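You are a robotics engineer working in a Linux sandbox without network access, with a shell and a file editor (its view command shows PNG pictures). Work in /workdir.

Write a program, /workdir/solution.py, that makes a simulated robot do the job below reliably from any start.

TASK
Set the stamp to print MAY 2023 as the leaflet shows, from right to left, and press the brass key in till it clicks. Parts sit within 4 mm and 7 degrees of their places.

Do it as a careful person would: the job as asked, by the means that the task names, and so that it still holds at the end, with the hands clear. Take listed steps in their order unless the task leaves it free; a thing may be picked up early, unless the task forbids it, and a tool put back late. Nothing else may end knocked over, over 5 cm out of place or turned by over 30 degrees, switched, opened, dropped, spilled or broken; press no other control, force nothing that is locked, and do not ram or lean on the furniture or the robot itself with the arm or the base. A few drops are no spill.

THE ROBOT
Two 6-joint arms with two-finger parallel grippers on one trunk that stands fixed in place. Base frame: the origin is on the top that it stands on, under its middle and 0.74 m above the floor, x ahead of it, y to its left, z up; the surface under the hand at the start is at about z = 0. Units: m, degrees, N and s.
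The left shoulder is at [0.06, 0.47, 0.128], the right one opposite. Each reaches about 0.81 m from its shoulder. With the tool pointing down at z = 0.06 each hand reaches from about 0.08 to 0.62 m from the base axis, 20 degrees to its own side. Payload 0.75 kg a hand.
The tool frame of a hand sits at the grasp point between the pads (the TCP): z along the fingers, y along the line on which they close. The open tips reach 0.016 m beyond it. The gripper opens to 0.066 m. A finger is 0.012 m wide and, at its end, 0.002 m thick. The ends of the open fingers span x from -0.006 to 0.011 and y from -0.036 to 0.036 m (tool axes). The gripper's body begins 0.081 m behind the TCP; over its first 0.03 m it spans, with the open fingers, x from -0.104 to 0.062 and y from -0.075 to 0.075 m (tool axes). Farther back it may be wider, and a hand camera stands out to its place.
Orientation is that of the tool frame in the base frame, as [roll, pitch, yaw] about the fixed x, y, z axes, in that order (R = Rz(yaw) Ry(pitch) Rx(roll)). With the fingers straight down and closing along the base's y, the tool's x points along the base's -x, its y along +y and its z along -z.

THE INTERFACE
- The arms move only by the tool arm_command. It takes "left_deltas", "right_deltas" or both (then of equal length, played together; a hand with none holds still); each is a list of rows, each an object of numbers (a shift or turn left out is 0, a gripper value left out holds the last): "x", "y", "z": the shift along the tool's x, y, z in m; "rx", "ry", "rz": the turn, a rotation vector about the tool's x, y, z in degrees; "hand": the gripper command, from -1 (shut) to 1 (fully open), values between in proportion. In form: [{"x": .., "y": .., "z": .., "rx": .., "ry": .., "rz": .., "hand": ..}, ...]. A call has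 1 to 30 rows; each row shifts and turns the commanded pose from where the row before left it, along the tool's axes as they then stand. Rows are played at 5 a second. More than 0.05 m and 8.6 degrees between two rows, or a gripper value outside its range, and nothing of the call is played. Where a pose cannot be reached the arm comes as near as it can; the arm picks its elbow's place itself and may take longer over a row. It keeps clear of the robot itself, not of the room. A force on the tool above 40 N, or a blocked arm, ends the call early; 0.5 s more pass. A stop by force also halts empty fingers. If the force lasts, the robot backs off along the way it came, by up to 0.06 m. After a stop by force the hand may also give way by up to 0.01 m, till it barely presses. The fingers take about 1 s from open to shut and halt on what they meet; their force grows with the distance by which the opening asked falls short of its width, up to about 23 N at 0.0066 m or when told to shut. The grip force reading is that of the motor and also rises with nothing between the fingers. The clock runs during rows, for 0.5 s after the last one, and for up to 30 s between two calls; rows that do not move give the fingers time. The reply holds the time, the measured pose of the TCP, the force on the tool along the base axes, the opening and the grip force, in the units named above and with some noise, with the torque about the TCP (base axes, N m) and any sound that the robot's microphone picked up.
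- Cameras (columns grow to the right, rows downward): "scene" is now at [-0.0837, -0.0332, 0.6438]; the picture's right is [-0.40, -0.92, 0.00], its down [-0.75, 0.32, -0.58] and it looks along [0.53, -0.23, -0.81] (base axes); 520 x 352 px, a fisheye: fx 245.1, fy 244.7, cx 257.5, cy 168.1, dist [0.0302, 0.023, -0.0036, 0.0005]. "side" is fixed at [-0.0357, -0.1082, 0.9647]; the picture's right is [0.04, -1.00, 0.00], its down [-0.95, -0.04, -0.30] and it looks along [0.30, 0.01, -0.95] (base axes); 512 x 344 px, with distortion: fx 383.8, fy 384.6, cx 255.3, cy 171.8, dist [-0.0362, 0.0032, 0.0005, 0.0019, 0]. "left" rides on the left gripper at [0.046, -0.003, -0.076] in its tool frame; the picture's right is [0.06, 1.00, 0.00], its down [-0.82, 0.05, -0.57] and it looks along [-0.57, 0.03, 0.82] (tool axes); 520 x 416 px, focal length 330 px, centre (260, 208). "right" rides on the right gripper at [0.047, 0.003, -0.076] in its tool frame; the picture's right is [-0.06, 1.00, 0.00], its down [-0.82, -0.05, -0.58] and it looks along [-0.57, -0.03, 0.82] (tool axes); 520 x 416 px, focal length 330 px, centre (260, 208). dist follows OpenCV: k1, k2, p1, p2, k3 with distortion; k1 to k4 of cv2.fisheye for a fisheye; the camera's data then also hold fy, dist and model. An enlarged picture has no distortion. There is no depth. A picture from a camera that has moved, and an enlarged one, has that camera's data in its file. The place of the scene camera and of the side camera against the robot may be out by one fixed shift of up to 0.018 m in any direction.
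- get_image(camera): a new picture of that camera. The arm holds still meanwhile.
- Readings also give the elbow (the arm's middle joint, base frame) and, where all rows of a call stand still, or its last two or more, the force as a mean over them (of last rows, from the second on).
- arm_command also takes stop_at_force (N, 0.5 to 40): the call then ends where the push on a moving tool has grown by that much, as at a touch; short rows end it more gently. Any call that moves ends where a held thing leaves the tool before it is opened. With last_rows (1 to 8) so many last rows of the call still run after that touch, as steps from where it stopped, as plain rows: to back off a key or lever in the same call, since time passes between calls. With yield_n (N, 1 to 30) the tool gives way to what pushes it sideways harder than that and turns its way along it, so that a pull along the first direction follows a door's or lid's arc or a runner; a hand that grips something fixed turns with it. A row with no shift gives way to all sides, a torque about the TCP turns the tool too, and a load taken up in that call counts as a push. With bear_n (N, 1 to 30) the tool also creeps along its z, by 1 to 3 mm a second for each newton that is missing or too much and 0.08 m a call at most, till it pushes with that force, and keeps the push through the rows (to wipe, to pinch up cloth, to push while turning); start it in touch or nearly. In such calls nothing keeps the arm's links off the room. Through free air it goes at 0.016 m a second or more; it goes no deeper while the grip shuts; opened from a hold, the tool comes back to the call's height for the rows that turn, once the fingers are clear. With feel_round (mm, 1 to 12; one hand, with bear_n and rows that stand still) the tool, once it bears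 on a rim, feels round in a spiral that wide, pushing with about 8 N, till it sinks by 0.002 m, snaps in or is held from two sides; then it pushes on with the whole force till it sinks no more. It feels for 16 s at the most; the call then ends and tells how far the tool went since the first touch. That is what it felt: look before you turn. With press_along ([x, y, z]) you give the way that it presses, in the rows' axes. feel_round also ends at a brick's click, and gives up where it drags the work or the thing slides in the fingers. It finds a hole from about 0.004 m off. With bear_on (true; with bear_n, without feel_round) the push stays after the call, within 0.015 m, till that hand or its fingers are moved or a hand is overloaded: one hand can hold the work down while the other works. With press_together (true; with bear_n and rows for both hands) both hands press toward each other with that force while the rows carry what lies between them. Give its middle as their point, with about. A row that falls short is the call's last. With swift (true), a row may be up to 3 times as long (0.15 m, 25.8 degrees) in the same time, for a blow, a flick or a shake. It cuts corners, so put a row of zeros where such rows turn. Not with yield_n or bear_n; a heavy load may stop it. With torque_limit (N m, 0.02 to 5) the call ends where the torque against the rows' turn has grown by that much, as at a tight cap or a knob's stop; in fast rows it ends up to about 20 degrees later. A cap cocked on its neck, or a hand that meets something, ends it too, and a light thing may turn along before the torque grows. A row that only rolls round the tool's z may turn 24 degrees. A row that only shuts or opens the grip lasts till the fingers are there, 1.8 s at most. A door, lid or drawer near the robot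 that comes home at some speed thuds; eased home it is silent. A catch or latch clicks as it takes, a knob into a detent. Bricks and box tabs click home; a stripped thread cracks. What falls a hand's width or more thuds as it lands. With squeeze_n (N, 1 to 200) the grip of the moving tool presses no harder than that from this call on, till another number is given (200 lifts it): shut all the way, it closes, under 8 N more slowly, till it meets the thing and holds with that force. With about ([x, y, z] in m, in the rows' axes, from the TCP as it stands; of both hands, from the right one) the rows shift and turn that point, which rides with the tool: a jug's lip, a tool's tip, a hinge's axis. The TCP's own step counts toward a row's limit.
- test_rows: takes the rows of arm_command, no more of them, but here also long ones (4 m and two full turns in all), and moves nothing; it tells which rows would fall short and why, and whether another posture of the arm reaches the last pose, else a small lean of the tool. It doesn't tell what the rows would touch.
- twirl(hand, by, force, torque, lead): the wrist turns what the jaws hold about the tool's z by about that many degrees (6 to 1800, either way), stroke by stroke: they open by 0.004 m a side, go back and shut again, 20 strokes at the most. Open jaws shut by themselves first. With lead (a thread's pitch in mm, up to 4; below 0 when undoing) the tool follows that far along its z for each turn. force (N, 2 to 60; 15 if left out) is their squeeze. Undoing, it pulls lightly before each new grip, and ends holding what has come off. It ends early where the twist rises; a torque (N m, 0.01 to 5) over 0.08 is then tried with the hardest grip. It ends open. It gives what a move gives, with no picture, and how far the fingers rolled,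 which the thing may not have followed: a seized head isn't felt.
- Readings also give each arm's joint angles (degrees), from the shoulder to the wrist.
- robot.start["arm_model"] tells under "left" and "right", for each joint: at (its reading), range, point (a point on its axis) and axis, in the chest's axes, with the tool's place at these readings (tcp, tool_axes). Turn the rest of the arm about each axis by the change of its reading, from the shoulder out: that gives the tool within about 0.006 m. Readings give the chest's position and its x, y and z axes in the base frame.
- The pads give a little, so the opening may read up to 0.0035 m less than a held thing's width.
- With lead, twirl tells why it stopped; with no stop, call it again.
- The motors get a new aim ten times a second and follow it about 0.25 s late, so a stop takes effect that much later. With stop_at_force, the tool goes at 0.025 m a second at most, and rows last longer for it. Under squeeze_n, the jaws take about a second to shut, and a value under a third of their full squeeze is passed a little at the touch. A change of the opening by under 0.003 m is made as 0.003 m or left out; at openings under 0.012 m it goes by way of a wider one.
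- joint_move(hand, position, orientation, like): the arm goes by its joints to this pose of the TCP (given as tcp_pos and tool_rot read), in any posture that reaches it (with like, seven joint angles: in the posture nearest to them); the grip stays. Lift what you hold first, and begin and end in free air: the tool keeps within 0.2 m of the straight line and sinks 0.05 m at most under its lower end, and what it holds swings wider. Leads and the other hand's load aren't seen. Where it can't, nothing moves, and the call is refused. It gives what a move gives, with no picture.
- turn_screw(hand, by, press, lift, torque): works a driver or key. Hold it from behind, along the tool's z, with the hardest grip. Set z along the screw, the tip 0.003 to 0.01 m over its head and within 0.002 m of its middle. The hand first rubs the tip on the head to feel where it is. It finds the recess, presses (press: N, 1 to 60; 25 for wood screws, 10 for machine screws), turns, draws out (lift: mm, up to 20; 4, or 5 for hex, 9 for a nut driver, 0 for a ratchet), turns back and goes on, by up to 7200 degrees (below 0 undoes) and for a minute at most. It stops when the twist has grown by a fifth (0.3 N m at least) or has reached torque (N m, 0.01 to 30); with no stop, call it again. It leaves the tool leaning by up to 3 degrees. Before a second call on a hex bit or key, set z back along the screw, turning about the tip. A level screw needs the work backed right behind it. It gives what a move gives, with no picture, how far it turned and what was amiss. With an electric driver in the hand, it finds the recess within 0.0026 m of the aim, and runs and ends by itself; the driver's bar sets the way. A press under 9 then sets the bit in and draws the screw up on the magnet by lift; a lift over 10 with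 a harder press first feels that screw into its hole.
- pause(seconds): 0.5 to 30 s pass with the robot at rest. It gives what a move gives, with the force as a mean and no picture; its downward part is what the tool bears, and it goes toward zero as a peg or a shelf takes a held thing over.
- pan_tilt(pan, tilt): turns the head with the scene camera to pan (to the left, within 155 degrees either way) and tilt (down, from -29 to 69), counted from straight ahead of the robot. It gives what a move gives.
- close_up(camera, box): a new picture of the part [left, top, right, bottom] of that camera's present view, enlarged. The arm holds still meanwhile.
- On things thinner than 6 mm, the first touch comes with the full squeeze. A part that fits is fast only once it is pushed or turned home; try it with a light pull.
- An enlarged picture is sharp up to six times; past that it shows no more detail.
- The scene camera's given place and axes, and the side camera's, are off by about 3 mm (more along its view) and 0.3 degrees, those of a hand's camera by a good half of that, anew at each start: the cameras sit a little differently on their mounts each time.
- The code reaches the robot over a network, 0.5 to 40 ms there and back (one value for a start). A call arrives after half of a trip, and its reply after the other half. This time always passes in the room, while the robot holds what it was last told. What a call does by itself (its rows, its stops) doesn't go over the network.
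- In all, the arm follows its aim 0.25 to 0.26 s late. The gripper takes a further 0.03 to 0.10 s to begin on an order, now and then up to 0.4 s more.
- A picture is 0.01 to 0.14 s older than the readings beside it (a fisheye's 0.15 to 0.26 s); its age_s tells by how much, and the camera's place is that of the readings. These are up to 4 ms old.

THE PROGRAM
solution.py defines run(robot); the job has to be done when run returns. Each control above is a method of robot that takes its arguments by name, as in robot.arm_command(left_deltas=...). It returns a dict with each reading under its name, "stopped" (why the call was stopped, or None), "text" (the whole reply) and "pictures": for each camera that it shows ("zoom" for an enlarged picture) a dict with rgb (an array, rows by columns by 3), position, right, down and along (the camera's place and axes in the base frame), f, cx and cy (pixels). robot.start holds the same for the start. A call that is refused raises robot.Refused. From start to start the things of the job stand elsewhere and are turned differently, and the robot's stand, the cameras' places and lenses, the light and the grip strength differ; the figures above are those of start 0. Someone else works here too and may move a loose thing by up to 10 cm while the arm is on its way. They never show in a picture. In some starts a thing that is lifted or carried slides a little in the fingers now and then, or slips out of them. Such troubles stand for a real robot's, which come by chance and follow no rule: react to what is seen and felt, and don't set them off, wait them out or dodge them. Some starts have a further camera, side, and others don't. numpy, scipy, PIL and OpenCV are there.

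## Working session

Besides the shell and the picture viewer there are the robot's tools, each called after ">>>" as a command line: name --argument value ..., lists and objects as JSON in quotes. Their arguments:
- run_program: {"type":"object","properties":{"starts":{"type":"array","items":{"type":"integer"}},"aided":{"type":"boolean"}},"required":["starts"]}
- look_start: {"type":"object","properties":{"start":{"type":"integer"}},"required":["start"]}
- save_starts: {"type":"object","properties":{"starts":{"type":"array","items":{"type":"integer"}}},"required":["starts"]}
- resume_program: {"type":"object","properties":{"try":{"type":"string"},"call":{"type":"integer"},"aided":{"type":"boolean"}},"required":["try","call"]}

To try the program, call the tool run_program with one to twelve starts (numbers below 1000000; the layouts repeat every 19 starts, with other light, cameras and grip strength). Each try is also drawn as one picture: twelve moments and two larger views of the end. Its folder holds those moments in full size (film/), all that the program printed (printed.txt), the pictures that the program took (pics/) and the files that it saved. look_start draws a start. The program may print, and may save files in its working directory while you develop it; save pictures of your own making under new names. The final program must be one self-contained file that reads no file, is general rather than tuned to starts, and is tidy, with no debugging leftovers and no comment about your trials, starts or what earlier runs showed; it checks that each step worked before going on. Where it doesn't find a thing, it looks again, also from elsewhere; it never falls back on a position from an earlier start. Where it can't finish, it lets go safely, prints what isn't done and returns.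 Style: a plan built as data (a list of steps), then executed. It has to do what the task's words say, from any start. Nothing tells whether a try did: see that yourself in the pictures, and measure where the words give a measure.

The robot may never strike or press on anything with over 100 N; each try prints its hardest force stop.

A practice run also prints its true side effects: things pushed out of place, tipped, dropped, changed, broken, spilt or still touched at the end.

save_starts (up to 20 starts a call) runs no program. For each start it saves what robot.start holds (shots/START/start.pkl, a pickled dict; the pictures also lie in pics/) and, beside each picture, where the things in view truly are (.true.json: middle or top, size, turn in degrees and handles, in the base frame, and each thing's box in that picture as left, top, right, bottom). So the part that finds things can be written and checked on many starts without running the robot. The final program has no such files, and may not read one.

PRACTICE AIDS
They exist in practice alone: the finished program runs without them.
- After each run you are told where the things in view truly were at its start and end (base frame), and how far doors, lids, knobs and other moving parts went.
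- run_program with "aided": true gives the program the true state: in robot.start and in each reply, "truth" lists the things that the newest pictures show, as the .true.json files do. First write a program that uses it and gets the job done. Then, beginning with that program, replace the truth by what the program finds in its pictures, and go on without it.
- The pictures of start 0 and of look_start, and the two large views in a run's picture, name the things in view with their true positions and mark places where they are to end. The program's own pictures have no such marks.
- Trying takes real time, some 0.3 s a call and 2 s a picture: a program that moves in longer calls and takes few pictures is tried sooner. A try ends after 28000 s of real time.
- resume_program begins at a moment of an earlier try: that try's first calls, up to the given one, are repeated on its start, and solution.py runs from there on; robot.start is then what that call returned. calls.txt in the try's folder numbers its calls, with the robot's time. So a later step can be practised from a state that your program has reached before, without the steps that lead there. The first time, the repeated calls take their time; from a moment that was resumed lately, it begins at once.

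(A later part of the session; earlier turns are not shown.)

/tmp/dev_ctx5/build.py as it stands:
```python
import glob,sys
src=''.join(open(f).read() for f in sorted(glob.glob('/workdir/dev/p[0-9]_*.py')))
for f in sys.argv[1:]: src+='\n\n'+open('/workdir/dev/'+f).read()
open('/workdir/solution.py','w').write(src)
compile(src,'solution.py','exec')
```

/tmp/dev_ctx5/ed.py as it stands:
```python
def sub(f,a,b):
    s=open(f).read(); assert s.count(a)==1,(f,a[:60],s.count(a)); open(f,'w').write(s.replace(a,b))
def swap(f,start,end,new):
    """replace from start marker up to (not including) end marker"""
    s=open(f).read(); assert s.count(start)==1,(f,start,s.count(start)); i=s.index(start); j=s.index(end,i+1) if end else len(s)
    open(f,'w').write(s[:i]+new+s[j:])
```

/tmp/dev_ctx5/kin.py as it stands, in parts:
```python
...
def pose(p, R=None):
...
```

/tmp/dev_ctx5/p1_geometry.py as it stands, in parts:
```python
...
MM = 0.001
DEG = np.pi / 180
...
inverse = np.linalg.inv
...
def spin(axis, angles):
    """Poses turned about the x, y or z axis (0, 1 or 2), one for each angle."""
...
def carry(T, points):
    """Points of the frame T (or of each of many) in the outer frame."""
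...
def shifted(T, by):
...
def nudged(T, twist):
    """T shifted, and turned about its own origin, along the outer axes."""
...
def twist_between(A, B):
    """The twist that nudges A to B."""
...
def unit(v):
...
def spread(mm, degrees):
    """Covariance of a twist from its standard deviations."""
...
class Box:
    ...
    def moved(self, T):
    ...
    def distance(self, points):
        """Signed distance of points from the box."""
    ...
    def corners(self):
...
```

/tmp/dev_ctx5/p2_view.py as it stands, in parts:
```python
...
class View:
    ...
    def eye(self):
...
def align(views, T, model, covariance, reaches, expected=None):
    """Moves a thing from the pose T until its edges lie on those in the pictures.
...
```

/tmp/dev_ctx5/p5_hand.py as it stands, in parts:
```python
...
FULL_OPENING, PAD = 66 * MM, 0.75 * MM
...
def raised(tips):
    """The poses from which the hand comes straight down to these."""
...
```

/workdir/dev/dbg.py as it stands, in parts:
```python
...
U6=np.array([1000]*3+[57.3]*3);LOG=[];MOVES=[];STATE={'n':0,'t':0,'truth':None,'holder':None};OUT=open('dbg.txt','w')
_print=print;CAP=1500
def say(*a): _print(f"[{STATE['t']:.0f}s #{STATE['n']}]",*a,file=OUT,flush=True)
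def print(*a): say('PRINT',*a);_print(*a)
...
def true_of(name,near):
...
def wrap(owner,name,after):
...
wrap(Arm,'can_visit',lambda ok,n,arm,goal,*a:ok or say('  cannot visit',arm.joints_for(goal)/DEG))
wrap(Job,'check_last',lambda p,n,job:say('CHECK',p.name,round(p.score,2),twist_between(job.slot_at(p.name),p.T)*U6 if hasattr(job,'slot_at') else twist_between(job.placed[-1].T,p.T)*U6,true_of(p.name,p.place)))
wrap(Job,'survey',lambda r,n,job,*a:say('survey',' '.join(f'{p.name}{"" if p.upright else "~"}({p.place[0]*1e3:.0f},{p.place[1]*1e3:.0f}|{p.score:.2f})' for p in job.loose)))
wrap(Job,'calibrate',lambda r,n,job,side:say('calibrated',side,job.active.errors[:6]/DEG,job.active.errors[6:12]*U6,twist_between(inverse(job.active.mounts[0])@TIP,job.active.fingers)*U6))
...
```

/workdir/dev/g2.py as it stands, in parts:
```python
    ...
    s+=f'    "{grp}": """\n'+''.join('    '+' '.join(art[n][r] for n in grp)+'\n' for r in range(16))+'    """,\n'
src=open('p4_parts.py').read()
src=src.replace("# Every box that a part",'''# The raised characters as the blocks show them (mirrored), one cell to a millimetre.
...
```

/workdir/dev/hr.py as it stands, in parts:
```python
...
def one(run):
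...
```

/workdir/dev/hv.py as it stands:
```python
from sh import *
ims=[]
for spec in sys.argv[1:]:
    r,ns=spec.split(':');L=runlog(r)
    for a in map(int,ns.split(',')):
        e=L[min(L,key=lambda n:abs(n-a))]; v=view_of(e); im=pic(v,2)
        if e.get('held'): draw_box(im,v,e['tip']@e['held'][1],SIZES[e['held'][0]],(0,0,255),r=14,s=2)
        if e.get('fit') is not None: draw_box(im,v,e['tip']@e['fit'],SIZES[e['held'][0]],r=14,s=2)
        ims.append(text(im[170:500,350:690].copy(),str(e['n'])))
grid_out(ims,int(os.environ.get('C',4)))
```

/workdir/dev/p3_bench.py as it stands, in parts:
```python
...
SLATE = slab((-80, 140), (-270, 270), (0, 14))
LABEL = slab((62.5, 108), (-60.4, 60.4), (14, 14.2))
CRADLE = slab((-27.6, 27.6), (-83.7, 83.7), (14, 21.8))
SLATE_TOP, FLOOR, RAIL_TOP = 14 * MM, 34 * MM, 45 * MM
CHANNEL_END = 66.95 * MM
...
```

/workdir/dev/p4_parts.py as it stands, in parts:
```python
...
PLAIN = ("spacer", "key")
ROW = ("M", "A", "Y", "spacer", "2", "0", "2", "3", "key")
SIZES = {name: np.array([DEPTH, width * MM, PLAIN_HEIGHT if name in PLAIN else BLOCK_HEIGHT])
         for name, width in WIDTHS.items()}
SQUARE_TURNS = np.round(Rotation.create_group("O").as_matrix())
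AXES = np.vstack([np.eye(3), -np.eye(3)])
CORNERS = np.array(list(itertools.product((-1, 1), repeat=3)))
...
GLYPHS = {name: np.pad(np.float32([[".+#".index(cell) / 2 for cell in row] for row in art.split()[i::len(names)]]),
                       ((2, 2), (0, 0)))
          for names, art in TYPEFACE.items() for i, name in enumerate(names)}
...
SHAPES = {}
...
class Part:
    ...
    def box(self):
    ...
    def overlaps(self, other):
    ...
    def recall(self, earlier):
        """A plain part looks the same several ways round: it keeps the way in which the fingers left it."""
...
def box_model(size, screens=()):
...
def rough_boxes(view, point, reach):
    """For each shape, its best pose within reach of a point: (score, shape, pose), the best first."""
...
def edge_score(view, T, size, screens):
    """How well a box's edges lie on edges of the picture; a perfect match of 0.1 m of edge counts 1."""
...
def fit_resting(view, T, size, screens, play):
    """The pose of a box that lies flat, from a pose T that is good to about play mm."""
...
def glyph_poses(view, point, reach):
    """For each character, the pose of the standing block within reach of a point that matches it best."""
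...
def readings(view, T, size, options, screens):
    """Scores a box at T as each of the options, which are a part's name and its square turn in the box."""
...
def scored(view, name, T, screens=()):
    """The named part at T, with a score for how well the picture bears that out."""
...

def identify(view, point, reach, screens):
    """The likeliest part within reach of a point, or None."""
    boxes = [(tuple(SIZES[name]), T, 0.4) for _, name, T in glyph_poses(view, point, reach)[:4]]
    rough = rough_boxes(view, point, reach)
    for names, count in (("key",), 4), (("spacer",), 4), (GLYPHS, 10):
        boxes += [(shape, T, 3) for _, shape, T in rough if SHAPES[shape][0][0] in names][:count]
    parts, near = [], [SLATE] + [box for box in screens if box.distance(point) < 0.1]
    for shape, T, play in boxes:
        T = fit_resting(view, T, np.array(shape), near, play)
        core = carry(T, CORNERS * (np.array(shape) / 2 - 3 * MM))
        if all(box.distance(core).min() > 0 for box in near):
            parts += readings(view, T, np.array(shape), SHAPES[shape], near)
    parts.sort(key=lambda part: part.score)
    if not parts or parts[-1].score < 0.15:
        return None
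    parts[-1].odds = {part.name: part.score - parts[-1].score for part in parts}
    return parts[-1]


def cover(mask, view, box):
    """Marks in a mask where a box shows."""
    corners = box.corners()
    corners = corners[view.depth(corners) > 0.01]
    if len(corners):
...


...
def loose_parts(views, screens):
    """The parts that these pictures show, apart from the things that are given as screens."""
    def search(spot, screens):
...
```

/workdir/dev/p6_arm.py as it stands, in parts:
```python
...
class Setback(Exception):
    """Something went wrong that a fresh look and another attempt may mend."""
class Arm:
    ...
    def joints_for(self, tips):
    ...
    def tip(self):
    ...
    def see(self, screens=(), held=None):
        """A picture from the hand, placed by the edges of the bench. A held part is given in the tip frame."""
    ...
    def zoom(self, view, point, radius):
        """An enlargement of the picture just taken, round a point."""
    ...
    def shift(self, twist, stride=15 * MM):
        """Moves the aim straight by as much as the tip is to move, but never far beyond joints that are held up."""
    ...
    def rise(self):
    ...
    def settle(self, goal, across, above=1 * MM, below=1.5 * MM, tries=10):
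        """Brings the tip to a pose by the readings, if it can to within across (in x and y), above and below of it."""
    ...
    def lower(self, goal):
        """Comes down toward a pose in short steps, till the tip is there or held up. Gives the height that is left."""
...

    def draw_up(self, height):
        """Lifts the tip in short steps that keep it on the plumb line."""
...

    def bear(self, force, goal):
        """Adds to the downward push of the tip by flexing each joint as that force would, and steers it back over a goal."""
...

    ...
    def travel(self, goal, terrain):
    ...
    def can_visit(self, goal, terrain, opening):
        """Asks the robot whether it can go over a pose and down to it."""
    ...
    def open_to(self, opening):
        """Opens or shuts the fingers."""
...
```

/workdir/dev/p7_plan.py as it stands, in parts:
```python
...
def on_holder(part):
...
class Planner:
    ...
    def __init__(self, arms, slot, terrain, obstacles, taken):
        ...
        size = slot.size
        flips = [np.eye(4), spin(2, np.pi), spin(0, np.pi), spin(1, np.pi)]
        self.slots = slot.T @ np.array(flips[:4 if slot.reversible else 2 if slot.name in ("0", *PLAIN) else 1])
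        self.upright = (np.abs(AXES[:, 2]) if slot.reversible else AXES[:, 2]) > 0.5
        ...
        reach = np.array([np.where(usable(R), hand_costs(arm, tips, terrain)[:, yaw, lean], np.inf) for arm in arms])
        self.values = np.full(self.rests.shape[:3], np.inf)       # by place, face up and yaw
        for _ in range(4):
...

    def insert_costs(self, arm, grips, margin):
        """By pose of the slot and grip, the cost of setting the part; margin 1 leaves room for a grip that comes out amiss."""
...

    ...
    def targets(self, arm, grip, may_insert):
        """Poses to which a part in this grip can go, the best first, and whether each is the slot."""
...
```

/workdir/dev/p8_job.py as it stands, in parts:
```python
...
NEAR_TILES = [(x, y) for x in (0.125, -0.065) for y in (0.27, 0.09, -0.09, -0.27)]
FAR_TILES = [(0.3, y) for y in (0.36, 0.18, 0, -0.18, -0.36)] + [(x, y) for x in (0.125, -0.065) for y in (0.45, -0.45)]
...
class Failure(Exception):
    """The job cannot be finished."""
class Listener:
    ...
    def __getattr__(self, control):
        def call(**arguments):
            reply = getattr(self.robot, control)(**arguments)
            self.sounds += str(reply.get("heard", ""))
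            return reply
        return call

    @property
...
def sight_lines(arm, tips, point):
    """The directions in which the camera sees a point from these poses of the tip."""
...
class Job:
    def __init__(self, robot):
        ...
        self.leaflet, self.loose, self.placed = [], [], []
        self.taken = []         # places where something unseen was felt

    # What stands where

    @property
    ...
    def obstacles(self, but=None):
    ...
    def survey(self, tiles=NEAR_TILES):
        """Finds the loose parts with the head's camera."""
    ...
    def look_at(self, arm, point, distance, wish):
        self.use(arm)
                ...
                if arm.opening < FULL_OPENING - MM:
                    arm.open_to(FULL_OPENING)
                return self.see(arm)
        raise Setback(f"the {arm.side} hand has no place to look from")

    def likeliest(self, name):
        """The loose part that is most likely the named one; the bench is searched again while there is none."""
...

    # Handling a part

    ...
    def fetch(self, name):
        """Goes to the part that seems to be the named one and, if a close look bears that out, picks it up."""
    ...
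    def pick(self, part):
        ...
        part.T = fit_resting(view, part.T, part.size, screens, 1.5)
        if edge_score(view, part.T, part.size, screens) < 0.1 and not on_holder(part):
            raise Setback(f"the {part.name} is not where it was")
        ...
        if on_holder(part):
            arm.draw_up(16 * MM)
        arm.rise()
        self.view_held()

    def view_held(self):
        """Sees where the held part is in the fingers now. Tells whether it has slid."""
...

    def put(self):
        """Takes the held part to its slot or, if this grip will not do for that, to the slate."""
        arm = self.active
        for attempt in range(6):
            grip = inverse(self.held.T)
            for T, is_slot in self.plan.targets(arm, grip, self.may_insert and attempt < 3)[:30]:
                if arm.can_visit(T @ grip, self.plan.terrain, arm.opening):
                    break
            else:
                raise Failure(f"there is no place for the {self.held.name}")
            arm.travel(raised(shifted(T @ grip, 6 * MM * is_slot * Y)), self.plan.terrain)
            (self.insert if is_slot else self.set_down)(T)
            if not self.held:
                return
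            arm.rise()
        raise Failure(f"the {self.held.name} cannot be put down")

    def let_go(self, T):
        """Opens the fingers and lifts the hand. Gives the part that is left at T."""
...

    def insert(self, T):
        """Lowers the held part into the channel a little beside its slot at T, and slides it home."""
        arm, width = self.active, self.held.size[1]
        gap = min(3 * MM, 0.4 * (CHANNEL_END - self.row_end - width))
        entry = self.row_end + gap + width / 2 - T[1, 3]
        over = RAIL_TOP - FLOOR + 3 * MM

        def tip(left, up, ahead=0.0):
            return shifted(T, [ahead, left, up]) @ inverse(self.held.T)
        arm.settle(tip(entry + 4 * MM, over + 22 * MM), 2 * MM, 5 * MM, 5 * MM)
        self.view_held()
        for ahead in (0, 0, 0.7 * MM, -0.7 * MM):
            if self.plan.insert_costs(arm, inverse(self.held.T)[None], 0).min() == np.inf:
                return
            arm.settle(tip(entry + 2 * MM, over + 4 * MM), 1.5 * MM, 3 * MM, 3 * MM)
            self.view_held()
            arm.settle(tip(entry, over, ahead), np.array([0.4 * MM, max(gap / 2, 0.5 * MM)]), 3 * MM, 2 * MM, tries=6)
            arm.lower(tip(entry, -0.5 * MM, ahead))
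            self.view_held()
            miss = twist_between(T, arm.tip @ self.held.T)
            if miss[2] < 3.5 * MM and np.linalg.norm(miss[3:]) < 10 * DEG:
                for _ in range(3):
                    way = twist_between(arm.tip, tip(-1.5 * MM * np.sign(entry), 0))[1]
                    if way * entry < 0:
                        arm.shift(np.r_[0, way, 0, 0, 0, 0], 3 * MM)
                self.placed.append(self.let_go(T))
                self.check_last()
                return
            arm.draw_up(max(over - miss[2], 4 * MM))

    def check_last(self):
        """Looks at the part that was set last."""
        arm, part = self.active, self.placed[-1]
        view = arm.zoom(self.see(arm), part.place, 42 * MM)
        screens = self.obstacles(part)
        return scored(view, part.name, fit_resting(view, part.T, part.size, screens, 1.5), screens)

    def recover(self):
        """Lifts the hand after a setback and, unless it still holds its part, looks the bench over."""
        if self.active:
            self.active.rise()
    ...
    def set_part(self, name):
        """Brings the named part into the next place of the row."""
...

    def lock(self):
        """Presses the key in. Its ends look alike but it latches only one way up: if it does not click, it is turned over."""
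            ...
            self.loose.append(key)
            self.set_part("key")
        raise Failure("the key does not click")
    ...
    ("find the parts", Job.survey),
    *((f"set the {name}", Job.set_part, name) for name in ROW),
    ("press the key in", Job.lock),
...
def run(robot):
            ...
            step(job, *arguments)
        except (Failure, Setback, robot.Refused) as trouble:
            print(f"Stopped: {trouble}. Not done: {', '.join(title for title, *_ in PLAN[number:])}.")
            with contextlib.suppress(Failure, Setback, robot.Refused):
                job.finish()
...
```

View /tmp/m.png

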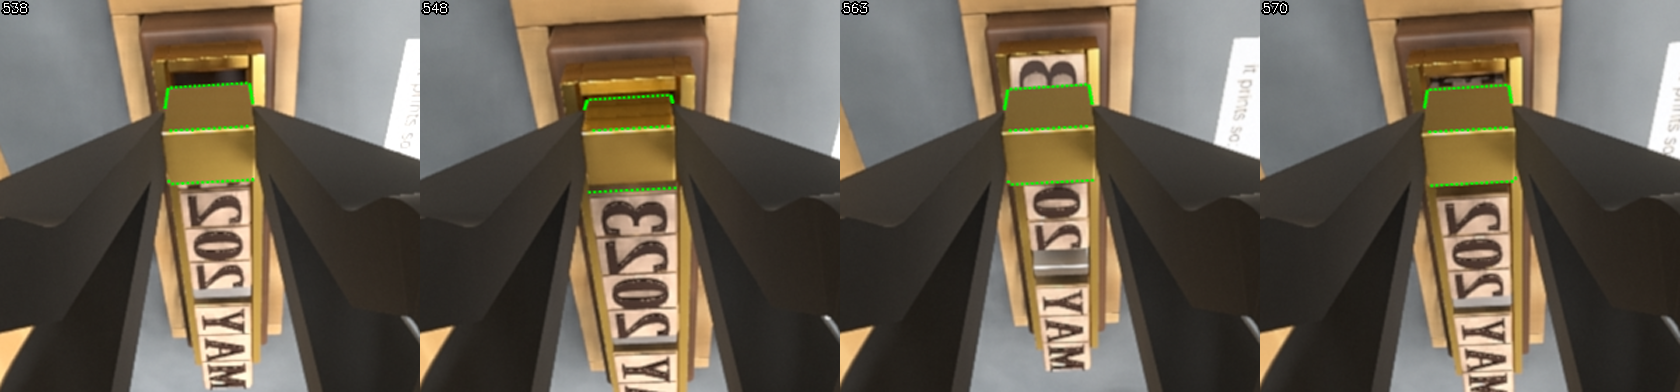

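```bash
cd /workdir/dev; rm -rf /tmp/dev_ctx6; cp -r /workdir/dev /tmp/dev_ctx6; time python3 hr.py 027 029_start2 029_start3; cat > t2.py <<'E'
import sys,lib,hr
from lib import *
from multiprocessing import Pool
import glob
def make(lat,cost,margin,ups,side=30):
  def fit_held(view, tip, held, screens):
    screens = [box.moved(inverse(tip)) for box in screens if box.distance(tip[:3, 3]) < 30 * MM]
    view = copy.copy(view)
    view.T = inverse(tip) @ view.T
    up = np.r_[tip[2, :3], 0, 0, 0]
    def refit(twist, doubt):
        T = align([view], nudged(held.T, twist), box_model(held.size, screens), doubt + np.outer(up, up) * MM ** 2, [6, 4, 2, 2]).T
        return scored(view, held.name, T, screens)
    def merit(part):
        slide = twist_between(held.T, part.T)
        return part.score - side*np.linalg.norm((slide - (slide @ up) * up)[:3]) - cost*abs(slide@up) - .3*abs(slide[4])
    stayed = refit(np.zeros(6), spread([0.1, 0.3, 0.1], [0.5, 1, 0.5]))
    if stayed.score > held.score - 0.05:
        return stayed
    slid = max((refit(s*MM*up + np.r_[0,0,0,0,a*DEG,0], spread([lat, 0.3, lat], [0.5, 4, 0.5])) for s in ups for a in (-16,-8,0,8,16)), key=merit)
    return slid if merit(slid) > merit(stayed) + margin else stayed
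  return fit_held
def go(a):
    lib.fit_held=make(*a[0]);return hr.one(a[1])
runs=[os.path.basename(r) for a in ('027','029_start2','029_start3') for r in sorted(glob.glob(f'/workdir/runs/{a}*')) if os.path.exists(r+'/log.pkl')]
for P in eval(sys.argv[1]):
    with Pool(2) as p: R=sum(p.map(go,[(P,r) for r in runs]),[])
    E=np.array([r[3] for r in R]);print(P,len(R),'mean',E.mean(0),'rms',np.sqrt((E**2).mean(0)),'>2:',(abs(E).max(1)>2).sum(),'>3:',(abs(E).max(1)>3).sum(),'score',np.mean([r[4] for r in R]))
    print('  ',' '.join(f'{r[0][-7:]}#{r[1]}:{r[2]}{np.round(r[3]).astype(int)}' for r in R if abs(r[3]).max()>3),flush=True)
E
time python3 t2.py "[(.15,6,.1,range(-6,12,2)),(.15,15,.1,range(-6,12,2)),(.3,10,.1,range(-6,12,2),60)]"
```

```text
539 mean [ 0.08  0.04 -0.29] rms [0.54 0.67 1.57] >2: 30 >3: 15 score 0.5635452017290383
start20#209:spacer[0 3 5] start23#527:key[-1  0 -5] start23#532:key[ 1  2 -5] start23#578:key[0 2 6] start23#588:key[2 2 5] start23#640:key[ 0  1 -4] start23#648:key[ 1  1 -4] start23#657:key[  0   2 -10] start23#666:key[  1   3 -13] start23#672:key[  0   2 -12] start23#674:key[  0   2 -11] start23#689:key[  4   1 -13] start23#695:key[  0   2 -13] start32#372:0[ 1 -1  3] start35#310:spacer[0 1 3]
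(0.15, 6, 0.1, range(-6, 12, 2)) 539 mean [ 0.09  0.01 -0.18] rms [0.51 0.58 1.09] >2: 24 >3: 15 score 0.5582647727414142
   start40#380:0[0 0 3] start23#297:spacer[1 0 4] start23#578:key[0 0 8] start23#640:key[ 0  1 -4] start23#648:key[ 1  1 -4] start23#657:key[ 0  1 -6] start23#666:key[ 1  2 -7] start23#672:key[ 0  1 -6] start23#674:key[ 0  1 -5] start23#679:key[ 1  1 -5] start23#689:key[ 3  0 -5] start23#695:key[ 0  1 -6] start32#372:0[ 1 -1  3] start32#574:key[1 1 5] start32#580:key[0 0 4]
(0.15, 15, 0.1, range(-6, 12, 2)) 539 mean [ 0.09  0.01 -0.2 ] rms [0.51 0.58 1.01] >2: 22 >3: 13 score 0.5582781013614538
   start40#380:0[0 0 3] start23#297:spacer[1 0 4] start23#640:key[ 0  1 -4] start23#648:key[ 1  1 -4] start23#657:key[ 0  1 -6] start23#666:key[ 1  2 -7] start23#672:key[ 0  1 -6] start23#674:key[ 0  1 -5] start23#679:key[ 1  1 -5] start23#689:key[ 3  0 -5] start23#695:key[ 0  1 -6] start32#372:0[ 1 -1  3] start32#574:key[1 1 3]
(0.3, 10, 0.1, range(-6, 12, 2), 60) 539 mean [ 0.08  0.01 -0.2 ] rms [0.51 0.58 1.  ] >2: 22 >3: 12 score 0.5613392845730195
   start23#640:key[ 0  1 -4] start23#648:key[ 1  1 -4] start23#657:key[ 0  1 -6] start23#666:key[ 1  2 -6] start23#672:key[ 0  1 -6] start23#674:key[ 0  1 -5] start23#679:key[ 1  1 -5] start23#689:key[ 3  0 -5] start23#695:key[ 0  1 -6] start32#372:0[ 1 -1  3] start32#574:key[1 0 4] start32#580:key[ 1 -1  4]
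real	2m27.362s
user	4m43.456s
sys	0m0.547s

real	1m58.257s
user	3m42.992s
sys	0m0.987s
```

```bash
cd /workdir/runs; awk '/#(5[5-9]|6[0-9]|7[0-9])[0-9]\]/' 029_start23/dbg.txt | cut -c1-170; cd ../dev; C=5 python3 hv.py 029_start23:569,578,588,622,624,631,640,648,657,666
```

```text
[673s #555]   shut left 0.0189 26.8
[675s #558]   held key 0.19>0.17 slid [ 0.   0.1 -0.  -0.3] at [ 86.8  -0.8 102.4] lean 25 ERR [0.8 0.2 0.4] tilt 180 yaw -121.0
[680s #564]   held key 0.17>0.22 slid [ 0.1 -0.2 -0.2  0.7] at [-0.6 62.2 81.9] lean 25 ERR [0.4 0.2 0.9] tilt 180 yaw -90.0
[682s #566]   held key 0.22>0.25 slid [ 0.2 -0.  -0.4 -0.5] at [ 0.6 62.2 65.8] lean 25 ERR [0.6 0.2 0.8] tilt 180 yaw -90.0
[694s #577]   lower 6 [ 0.5 -2.   1.6 -0.7 -0.1 -0.1] F [ 0.3  3.6 17.3]
[694s #578]   held key 0.25>0.40 slid [ -0.2  -0.   -4.9 -11.5] at [ 0.3 59.  49.8] lean 26 ERR [0.3 2.  5.8] tilt 180 yaw -90.0
[709s #588]   held key 0.40>-0.01 slid [ 0.2  0.  -0.3 -0.7] at [89.2 -1.1 51.6] lean 37 ERR [2.2 1.9 4.6] tilt 169 yaw -136.0
[719s #595]   lower 7 [ 0.  -3.6  5.5 -1.1  0.1  0.4] F [-0.8  2.5 11.2]
[726s #602] inspect left key -> key 0.51 up [-0.  0. -1.] [86.4 -6.8 24.5] moved [-3.6 -6.8  0. ] {} ERR [ 0.4  0.2 -0.5] tilt 180 yaw -135.0
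[737s #611]   shut left 0.0189 26.9
[739s #614]   held key 0.07>0.12 slid [-0.  -0.  -0.   0.4] at [87.5 -8.5 99.6] lean 25 ERR [ 0.5 -0.5 -0.4] tilt 179 yaw -135.0
[745s #620]   held key 0.12>0.09 slid [-0.1  0.   0.1  0.1] at [ 0.5 62.8 81.2] lean 25 ERR [ 0.5 -0.2  0.2] tilt 180 yaw -90.0
[760s #630]   settle 10 [-0.2  0.5 -4.2  0.6  0.2 -0. ]
[760s #631]   held key 0.09>0.09 slid [-0.1 -0.   0.3  0.4] at [ 0.  60.  66.5] lean 25 ERR [ 0.   1.  -2.5] tilt 174 yaw -90.0
[769s #637]   settle 6 [-0.5  1.6 -6.3  1.3  0.3  0. ]
[774s #639]   lower 2 [ 0.3 -0.9 20.2 -1.  -0.3 -0. ] F [-1.5  7.2 18.3]
[774s #640]   held key 0.09>0.03 slid [ 0.  -0.  -0.2  1. ] at [ 0.  57.9 64.4] lean 25 ERR [ 0.   0.9 -4.6] tilt 171 yaw -90.0
[785s #648]   held key 0.03>0.11 slid [-0.  -0.   0.   0.2] at [-0.5 60.1 64.5] lean 23 ERR [ 0.5  1.1 -4.5] tilt 173 yaw -90.0
[793s #654]   settle 6 [-0.4  0.7 -3.8  0.7  0.   0. ]
[798s #656]   lower 2 [ 0.3 -0.8 17.9 -1.  -0.2 -0.1] F [-1.7 10.2 16.8]
[798s #657]   held key 0.11>0.02 slid [-3.1 -0.   2.9  8.5] at [ 0.2 59.4 58.2] lean 24 ERR [ 0.2  2.4 -9.8] tilt 166 yaw -90.0
[810s #666]   held key 0.02>0.12 slid [-0.2  0.1  3.3 -3.1] at [89.6 -0.6 50.6] lean 14 ERR [  0.6   3.4 -13.4] tilt 175 yaw -90.0
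[817s #672]   held key 0.12>-0.12 slid [ 0.2  0.  -0.6 -0.2] at [-0.7 63.2 82.5] lean 18 ERR [  0.3   2.2 -12.5] tilt 172 yaw -90.0
[820s #674]   held key -0.12>-0.07 slid [ 0.1  0.  -0.4 -0.4] at [-0.7 62.1 65.7] lean 18 ERR [  0.3   2.1 -11.3] tilt 172 yaw -90.0
[826s #678]   lower 2 [ 0.8 -1.7 13.1 -0.7 -0.1 -0.1] F [-0.5  3.2 13.1]
[826s #679]   held key -0.07>-0.08 slid [ 2.9  0.1 -9.3  3.2] at [ 0.6 57.3 67.1] lean 19 ERR [ 0.6  2.3 -1.9] tilt 171 yaw -90.0
[840s #689]   held key -0.08>0.09 slid [-3.1 -0.  10.5 -4. ] at [89.3  0.8 38.2] lean 15 ERR [  4.3   0.8 -12.8] tilt 175 yaw -150.0
[848s #695]   held key 0.09>0.02 slid [ 0.1  0.2 -0.3  0.5] at [88.1  0.1 51.5] lean 19 ERR [  0.1   2.1 -13.5] tilt 171 yaw -90.0
[857s #701]   lower 6 [ 0.9 -0.4  0.2  0.  -0.1 -0.1] F [ 0.9 -1.6  3. ]
[864s #708] PRINT the key is not where it was; looking again
[869s #718] survey key~(87,-28|0.67) 4(30,235|0.89) N(30,-181|1.23) U(-30,235|1.24) J(90,-181|0.85)
[885s #722] inspect left key -> key 0.65 up [ 0. -1. -0.] [ 88.4 -26.4  21. ] moved [ 0.9  1.2 -0. ] {} ERR [ 1.4 -0.4 -0. ] tilt 90 yaw 73.0
[899s #733]   shut left 0.0189 26.8
[901s #736]   held key 0.29>0.32 slid [-0.1  0.1 -0.1 -1. ] at [ 88.3 -26.9 104.4] lean -50 ERR [ 0.3 -1.9 -0.6] tilt 90 yaw 76.0
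[909s #741]   held key 0.32>0.41 slid [ 0.1  0.1 -0.1  0.9] at [89.6 99.2 49.9] lean 41 ERR [-0.4 -0.8 -1.1] tilt 1 yaw -135.0
[916s #747]   lower 6 [-0.1 -0.1  0.8  0.  -0.1 -0.1] F [ 2.1 -0.7  3.6]
[924s #754] inspect left key -> key 0.6 up [-0.  0. -1.] [89.9 99.8 24.5] moved [-0.1 -0.2 -0. ] {} ERR [-0.1 -1.2 -0.5] tilt 0 yaw -135.0
[934s #762]   shut left 0.0189 27.0
[936s #765]   held key 0.15>0.07 slid [-0.   0.1  0.1 -0.3] at [ 90.  100.7 104.6] lean 25 ERR [-0.  -1.3  0.6] tilt 0 yaw -135.0
[941s #769]   held key 0.07>0.18 slid [ 0.2 -0.1 -0.3 -0.2] at [-1.  63.4 82.6] lean 25 ERR [ 0.  -0.6  0.6] tilt 0 yaw -90.0
[943s #771]   held key 0.18>0.18 slid [ 0.3 -0.  -0.6 -0.1] at [-1.4 62.3 65.7] lean 25 ERR [ 0.6 -0.7  1.7] tilt 0 yaw -90.0
[954s #780] HEARD arm_command snap
[955s #781]   lower 6 [ 0.5  0.1  1.4 -0.2  0.2  0.1] F [ 1.3 10.8 16.9]
[955s #782]   held key 0.18>0.26 slid [-0.1 -0.   0.   1.3] at [ 0.1 59.  45.6] lean 26 ERR [ 0.1 -1.   0.6] tilt 0 yaw -89.0
[962s #789] CHECK key 0.64 [-0.3 -0.   0.   0.  -0.   0.5] ERR [-0.3 -0.1 -0.5] tilt 0 yaw -89.0
[966s #791] PRINT The stamp is set to MAY 2023 and locked.
[966s #791] PRINT sim 966 calls 791 real 1373 cpu 142 MB 393
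```

View /tmp/m.png

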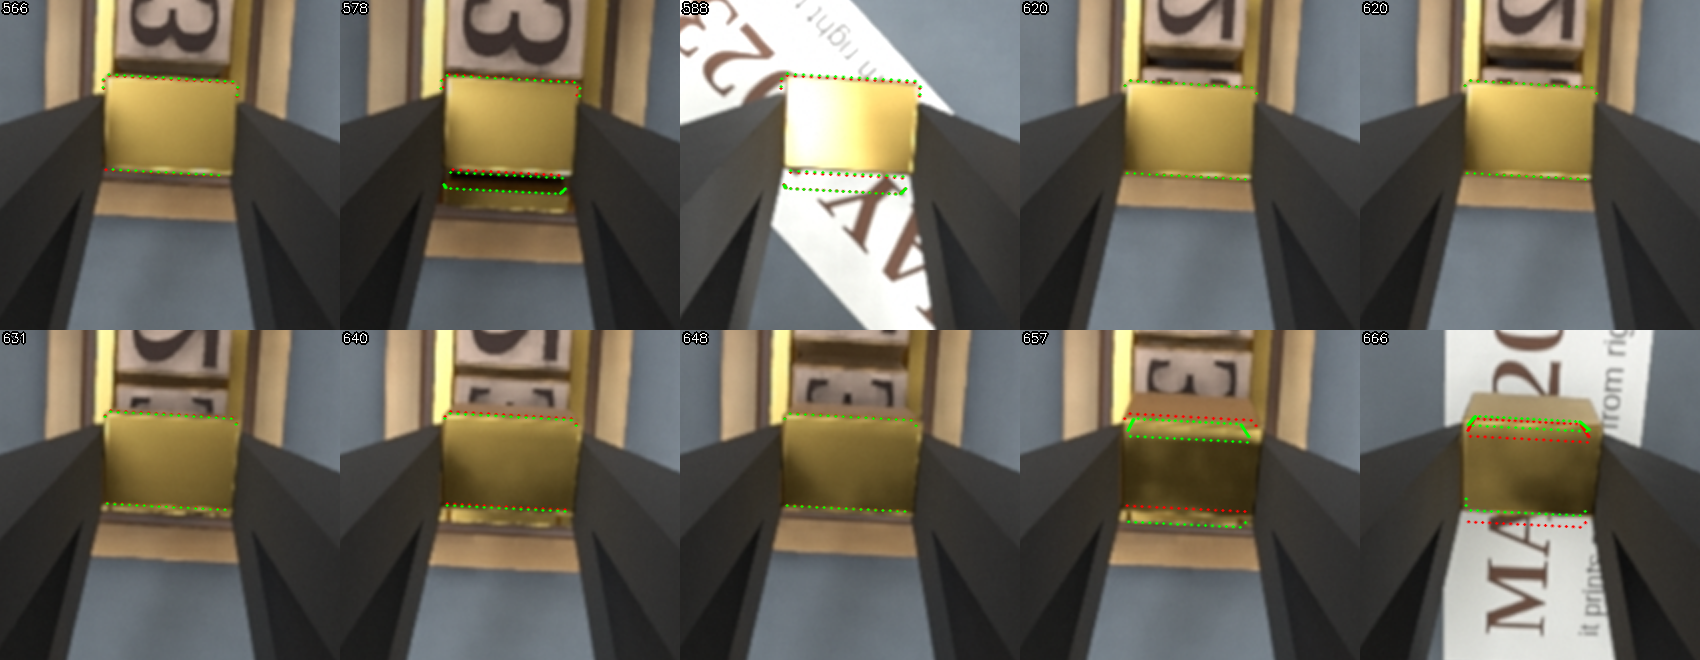

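```bash
cd /workdir/dev; cat > e.py <<'E'
from ed import *
# held fit
swap('p5_hand.py','def fit_held',None,'''def fit_held(view, tip, held, screens):
    """Where the picture shows a held part in the tip frame.

    One picture tells little of its distance, so it is taken to have slid up or down and turned on the pads, if at all.
    """
    screens = [box.moved(inverse(tip)) for box in screens if box.distance(tip[:3, 3]) < 30 * MM]
    view = copy.copy(view)
    view.T = inverse(tip) @ view.T
    up = tip[2, :3]

    def refit(rise, roll, doubt):
        doubt[:3, :3] += np.outer(up, up) * MM ** 2
        T = align([view], nudged(held.T, np.r_[rise * up, roll * Y]), box_model(held.size, screens), doubt, [6, 4, 2, 2]).T
        return scored(view, held.name, T, screens)

    def merit(part):
        slide = twist_between(held.T, part.T)
        return part.score - 60 * np.linalg.norm(np.cross(slide[:3], up)) - 12 * abs(slide[:3] @ up) - 0.3 * abs(slide[4])
    stayed = refit(0, 0, spread([0.1, 0.3, 0.1], [0.5, 1, 0.5]))
    if stayed.score > held.score - 0.05:
        return stayed
    slides = itertools.product(np.arange(-6, 11, 2) * MM, np.arange(-16, 17, 8) * DEG)
    slid = max((refit(*slide, spread(0.3, [0.5, 4, 0.5])) for slide in slides), key=merit)
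    return slid if merit(slid) > merit(stayed) + 0.1 else stayed
''')
# identify
swap('p4_parts.py','def identify','def cover','''def identify(view, point, reach, screens, expected=None):
    """The likeliest part within reach of a point, or None."""
    boxes = [(tuple(SIZES[name]), T, 0.4) for _, name, T in glyph_poses(view, point, reach)[:4]]
    rough = rough_boxes(view, point, reach)
    boxes += [(shape, T, 3) for _, shape, T in rough if SHAPES[shape][0][0] in GLYPHS][:10]
    for name in PLAIN:      # their depth and height are so alike that each box is tried both ways round
        shapes = [shape for shape in SHAPES if SHAPES[shape][0][0] == name]
        for _, shape, T in [box for box in rough if box[1] in shapes][:5]:
            boxes += [(like, shifted(T, (like[2] - shape[2]) / 2 * Z), 3) for like in shapes if np.allclose(like, shape, atol=2 * MM)]
    if expected:
        R = SQUARE_TURNS[np.argmax((SQUARE_TURNS * expected.T[:3, :3]).sum((1, 2)))]
        boxes.append((tuple(np.abs(R) @ expected.size), expected.T @ pose(axes=R.T), 1.5))
    parts, near = [], [SLATE] + [box for box in screens if box.distance(point) < 0.1]
    for shape, T, play in boxes:
        T = fit_resting(view, T, np.array(shape), near, play)
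        core = carry(T, CORNERS * (np.array(shape) / 2 - 3 * MM))
        if all(box.distance(core).min() > 0 for box in near):
            parts += readings(view, T, np.array(shape), SHAPES[shape], near)
    return best_reading(parts)


def best_reading(parts):
    """The best of several readings of one thing, with the odds of the others; or None if none will do."""
    parts = sorted(parts, key=lambda part: part.score)
    if not parts or parts[-1].score < 0.15:
        return None
    parts[-1].odds = {part.name: part.score - parts[-1].score for part in parts}
    return parts[-1]


def part_in_channel(view, name, row_end, screens):
    """The named part in the free end of the channel, where it may lean or hang on the rails; or None."""
    size, fits = SIZES[name], []
    reaches = np.array([2.5, 1.2, 0.7]) * MM * view.f / view.depth([0, row_end, RAIL_TOP])
    for y, roll, lift in itertools.product(np.arange(row_end + 4 * MM, CHANNEL_END, 4 * MM), np.arange(0, 180, 15) * DEG, (0, 7 * MM)):
        T = pose(y * Y) @ spin(0, roll)
        T[2, 3] = FLOOR + lift + np.abs(T[2, :3]) @ size / 2
        T = align([view], T, box_model(size, screens), spread([0.5, 2, 2], [8, 1, 1]), reaches).T
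        fits.append((edge_score(view, T, size, screens), T))
    fits.sort(key=lambda fit: -fit[0])
    return best_reading(part for _, T in fits[:12] for part in readings(view, T, size, [(name, R) for R in HALF_TURNS], screens))


''')
sub('p4_parts.py','AXES = np.vstack','HALF_TURNS = [np.diag(signs) for signs in ((1.0, 1, 1), (-1, -1, 1), (1, -1, -1), (-1, 1, -1))]\nAXES = np.vstack')
# arm
swap('p6_arm.py','    def draw_up','    def bear','''    def creep(self, *stations):
        """Takes the tip through places, given from where it is, in short steps that each make up for the last one's miss."""
        start, way = self.tip, np.array([np.zeros(3), *stations])
        for a, b in zip(way, way[1:]):
            for place in np.linspace(a, b, int(np.linalg.norm(b - a) / (4.5 * MM)) + 2)[1:]:
                self.shift(twist_between(self.tip, shifted(start, place)), 5 * MM)

''')
# planner
sub('p7_plan.py','''        flips = [np.eye(4), spin(2, np.pi), spin(0, np.pi), spin(1, np.pi)]
''','''        flips = [pose(axes=R) for R in HALF_TURNS]
''')
sub('p7_plan.py','''        self.values = np.full''','''        reach[:, LABEL.distance(places) < 15 * MM] += 0.7 * (slot.name in PLAIN)        # bare metal shows badly on white
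        self.values = np.full''')
# job
f='p8_job.py'
sub(f,'''        self.taken = []         # places where something unseen was felt
''','''        self.taken = []         # places where something unseen was felt
        self.misses = []        # places where a closer look found nothing
        self.row_touched = False        # whether the row has been touched since it was last looked at
''')
swap(f,'    def likeliest','    # Handling a part','''    def close_look(self, arm, point, radius, wish):
        return arm.zoom(self.look_at(arm, point, 0.05 + radius, wish), point, radius)

    def search_tile(self, x, y):
        """Looks for loose parts round a point with the nearer hand's camera."""
        view = self.close_look(self.arms[int(y > 0)], np.array([x, y, SLATE_TOP]), 0.1, lambda tips: 0)
        self.loose += loose_parts([view], self.obstacles())

    def search_channel(self, name):
        """Looks for a part that has fallen into the channel, or over in it."""
        point = np.array([0, (self.row_end + CHANNEL_END) / 2, RAIL_TOP])
        arm = self.active or self.arms[1]
        view = self.close_look(arm, point, CHANNEL_END - point[1] + 25 * MM,
                               lambda tips: 8 * np.linalg.norm(sight_lines(arm, tips, point) - unit(-Y - 2 * Z), axis=1))
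        self.loose = [part for part in self.loose if not on_holder(part)]
        part = part_in_channel(view, name, self.row_end, self.obstacles())
        self.loose += [part] if part and part.score > 0.3 else []

    def likeliest(self, name):
        """The loose part that is most likely the named one. While there is none, it is looked for from more and more places."""
        def merit(part):
            misses = sum(np.linalg.norm(part.place - place) < 10 * MM for place in self.misses) * (not part.handled)
            return part.odds.get(name, -1) + 0.1 * part.upright + 0.3 * on_holder(part) + min(part.score - 0.35, 0) - 0.15 * misses
        searches = [(self.survey,), (self.survey, NEAR_TILES + FAR_TILES), (self.search_channel, name),
                    *((self.search_tile, *tile) for tile in NEAR_TILES + FAR_TILES)]
        while max(map(merit, self.loose), default=-1) < -0.3:
            if not searches:
                raise Failure(f"no {name} is to be seen")
            search, *arguments = searches.pop(0)
            with contextlib.suppress(Setback):
                search(*arguments)
        return max(self.loose, key=merit)

    def inspect(self, arm, part, near):
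        """Reads a part afresh from close by, with the hand near a pose or, failing that, from another side."""
        joints, tried = arm.joints_for(near), np.zeros(3)

        def wish(tips):
            lines = sight_lines(arm, tips, part.place)
            return (0.3 * np.linalg.norm(arm.joints_for(tips) - joints, axis=1)
                    + 5 * np.maximum(0.55 - np.abs(lines @ part.T[:3, 2]), 0) + 15 * np.maximum(lines @ tried - 0.8, 0))
        for _ in range(2):
            view = self.close_look(arm, part.place, 40 * MM, wish)
            seen = identify(view, part.place, 10 * MM, self.obstacles(part), part)
            if seen and (seen.score > 0.25 or part.handled and seen.name == part.name and seen.overlaps(part)):
                seen.recall(part)
                self.loose[self.loose.index(part)] = seen
                return seen
            tried = unit(part.place - view.eye)
        self.misses.append(part.place)
        raise Setback(f"the {part.name} is not where it was")

''')
sub(f,"if edge_score(view, part.T, part.size, screens) < 0.1 and","if edge_score(view, part.T, part.size, screens) < 0 and")
sub(f,'''            arm.draw_up(16 * MM)
        arm.rise()
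        self.view_held()
''','''            self.withdraw()
        arm.rise()
        self.view_held()

    def withdraw(self):
        """Draws the held part out of the channel, keeping it off its neighbour, which it would drag along."""
        arm = self.active
        depth = max(RAIL_TOP - self.held.box.moved(arm.tip).corners()[:, 2].min(), 0)
        self.row_touched = True
        arm.creep([0, 1 * MM, depth + 2 * MM], [0, 6 * MM, depth + 9 * MM])
''')
swap(f,'    def put','    def let_go','''    def put(self):
        """Takes the held part to its slot or, if this grip will not do for that, to the slate."""
        arm = self.active
        for _ in range(5):
            grip = inverse(self.held.T)
            for T, is_slot in self.plan.targets(arm, grip, self.may_insert)[:30]:
                if arm.can_visit(T @ grip, self.plan.terrain, arm.opening):
                    break
            else:
                raise Failure(f"there is no place for the {self.held.name}")
            arm.travel(raised(shifted(T @ grip, 6 * MM * is_slot * Y)), self.plan.terrain)
            (self.insert if is_slot else self.set_down)(T)
            if not self.held:
                return
            arm.rise()
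        raise Failure(f"the {self.held.name} cannot be put down")

''')
swap(f,'    def insert','    def lock','''    def insert(self, T):
        """Lowers the held part into the channel a little beside its slot at T, and slides it home."""
        arm, width = self.active, self.held.size[1]
        gap = min(3 * MM, 0.4 * (CHANNEL_END - self.row_end - width))
        entry = self.row_end + gap + width / 2 - T[1, 3]
        over = RAIL_TOP - FLOOR + 3 * MM

        def tip(left, up, ahead=0.0):
            return shifted(T, [ahead, left, up]) @ inverse(self.held.T)
        self.may_insert = False
        arm.settle(tip(entry + 4 * MM, over + 22 * MM), 2 * MM, 5 * MM, 5 * MM)
        self.view_held()
        for ahead in (0, 0.6 * MM, -0.6 * MM):
            arm.settle(tip(entry + 2 * MM, over + 4 * MM), 1.5 * MM, 3 * MM, 3 * MM)
            self.view_held()
            if self.plan.insert_costs(arm, inverse(self.held.T)[None], 0).min() == np.inf:
                return self.withdraw()
            self.row_touched = True
            arm.settle(tip(entry, over, ahead), np.array([0.4 * MM, max(gap / 2, 0.5 * MM)]), 3 * MM, 2 * MM, tries=6)
            felt = arm.lower(tip(entry, -0.5 * MM, ahead))
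            self.view_held()
            seen = twist_between(T, arm.tip @ self.held.T)[2]
            if (felt + seen) / 2 < 4.5 * MM or self.robot.clicked:
                for _ in range(3):
                    way = twist_between(arm.tip, tip(-1.5 * MM * np.sign(entry), 0))[1]
                    if way * entry < 0 and not self.robot.clicked:
                        arm.shift(np.r_[0, way, 0, 0, 0, 0], 3 * MM)
                self.placed.append(self.let_go(T))
                return
            self.withdraw()

    def stands(self, part):
        """Whether a part of the row is seen to stand in its place, from where the hand is or from its left."""
        arm, screens = self.active or self.arms[1], self.obstacles(part)

        def bears_out(view):
            seen = scored(view, part.name, fit_resting(view, part.T, part.size, screens, 1.5), screens)
            return seen.score > (0.15 if part.name in PLAIN else 0.4) and np.linalg.norm(seen.place - part.place) < 2.5 * MM
        if self.active and np.linalg.norm(arm.tip[:2, 3] - part.place[:2]) < 15 * MM:
            if bears_out(arm.zoom(self.see(arm), part.place, 40 * MM)):
                return True
        return bears_out(self.close_look(arm, part.place, 40 * MM, lambda tips: 8 * np.linalg.norm(
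            sight_lines(arm, tips, part.place) - unit(-Y - 2 * Z), axis=1)))

    def check_row(self):
        """Looks at the end of the row. A part that does not stand in its place is taken for loose again."""
        if self.placed and not self.robot.clicked and not self.stands(self.placed[-1]):
            part = self.placed.pop()
            print(f"The {part.name} does not stand in its place; setting it again")
            self.search_channel(part.name)
        self.row_touched = False

    def recover(self):
        """Lifts the hand after a setback and, unless it still holds its part, looks the bench over."""
        arm, held = self.active, self.held
        if held and arm.opening > 4 * MM:
            if CRADLE.distance(arm.tip[:3, 3]) < 50 * MM:
                self.withdraw()
            arm.rise()
            self.view_held()
            return
        self.held = None
        if arm:
            arm.rise()
        if held and CRADLE.distance(arm.tip[:3, 3] * [1, 1, 0]) < 40 * MM:
            self.row_touched = True
            self.search_channel(held.name)
        self.survey()

    def fill_row(self, count):
        """Brings one part after another into the row until this many stand there."""
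        upset = False
        for _ in range(16):
            try:
                if upset:
                    self.recover()
                if not self.held:
                    self.fetch(ROW[len(self.placed)])
                if self.held:
                    self.robot.sounds = ""
                    self.put()
                if self.row_touched:
                    self.check_row()
                upset = False
            except Setback as setback:
                print(f"{setback}; looking again")
                upset = True
            if len(self.placed) == count:
                return
        raise Failure(f"the {ROW[len(self.placed)]} could not be set")

''')
sub(f,'self.set_part("key")','self.fill_row(len(ROW))')
sub(f,'''        arm.open_to(FULL_OPENING)
        self.check_last()
''','''        arm.open_to(FULL_OPENING)
''')
sub(f,'''*((f"set the {name}", Job.set_part, name) for name in ROW),''','''*((f"set the {name}", Job.fill_row, count) for count, name in enumerate(ROW, 1)),''')
f='dbg.py'
swap(f,"wrap(Job,'check_last'","wrap(Job,'survey'","""_scored=scored
def scored(view,name,T,screens=()):
    p=_scored(view,name,T,screens)
    import sys
    if sys._getframe(1).f_code.co_name=='bears_out': say('CHECK',name,round(p.score,2),p.place*1e3,true_of(name,p.place))
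    return p
wrap(Job,'withdraw',lambda r,n,job:say('  withdraw',STATE['n']-n))
wrap(Job,'search_tile',lambda r,n,job,*a:say('search_tile',a,' '.join(f'{p.name}({p.place[0]*1e3:.0f},{p.place[1]*1e3:.0f}|{p.score:.2f})' for p in job.loose)))
wrap(None,'part_in_channel',lambda p,n,view,name,*a:say('channel',name,p and (round(p.score,2),p.place*1e3,p.T[2,:3],true_of(name,p.place))))
""")
sub(f,'CAP=1500','CAP=1200')
E
python3 e.py; python3 build.py dbg.py; time python3 sv.py 027 029
```

```text
027_start20 L1 35s 
027_start22 L3 35s 
027_start24 L5 15s FALSE U(-30,235|1.18) FALSE 4(30,236|0.85)
027_start25 L6 30s 
027_start28 L9 24s MISS 2(23,-220) FALSE 2(95,-214|1.08)
027_start40 L2 17s 
029_start23 L4 18s 
029_start32 L13 18s FALSE 2(-140,401|0.16)
029_start33 L14 22s 
029_start35 L16 24s 
029_start36 L17 14s FALSE U(-31,235|1.17)
029_start43 L5 28s FALSE U(-30,235|1.19) FALSE 4(30,236|0.90) FALSE spacer(193,220|0.22)
real	2m35.814s
user	4m43.585s
sys	0m0.773s
```

```bash
cd /workdir/dev; cat > e.py <<'E'
from ed import *
f='p8_job.py'
sub(f,'''            reply = getattr(self.robot, control)(**arguments)
''','''            try:
                reply = getattr(self.robot, control)(**arguments)
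            except self.robot.Refused as refusal:
                raise Setback(f"{control} was refused: {refusal}") from refusal
''')
sub(f,'except (Failure, Setback, robot.Refused) as','except (Failure, Setback) as')
sub(f,'suppress(Failure, Setback, robot.Refused)','suppress(Failure, Setback)')
E
python3 e.py; python3 build.py dbg.py
```

```text
(no output)
```

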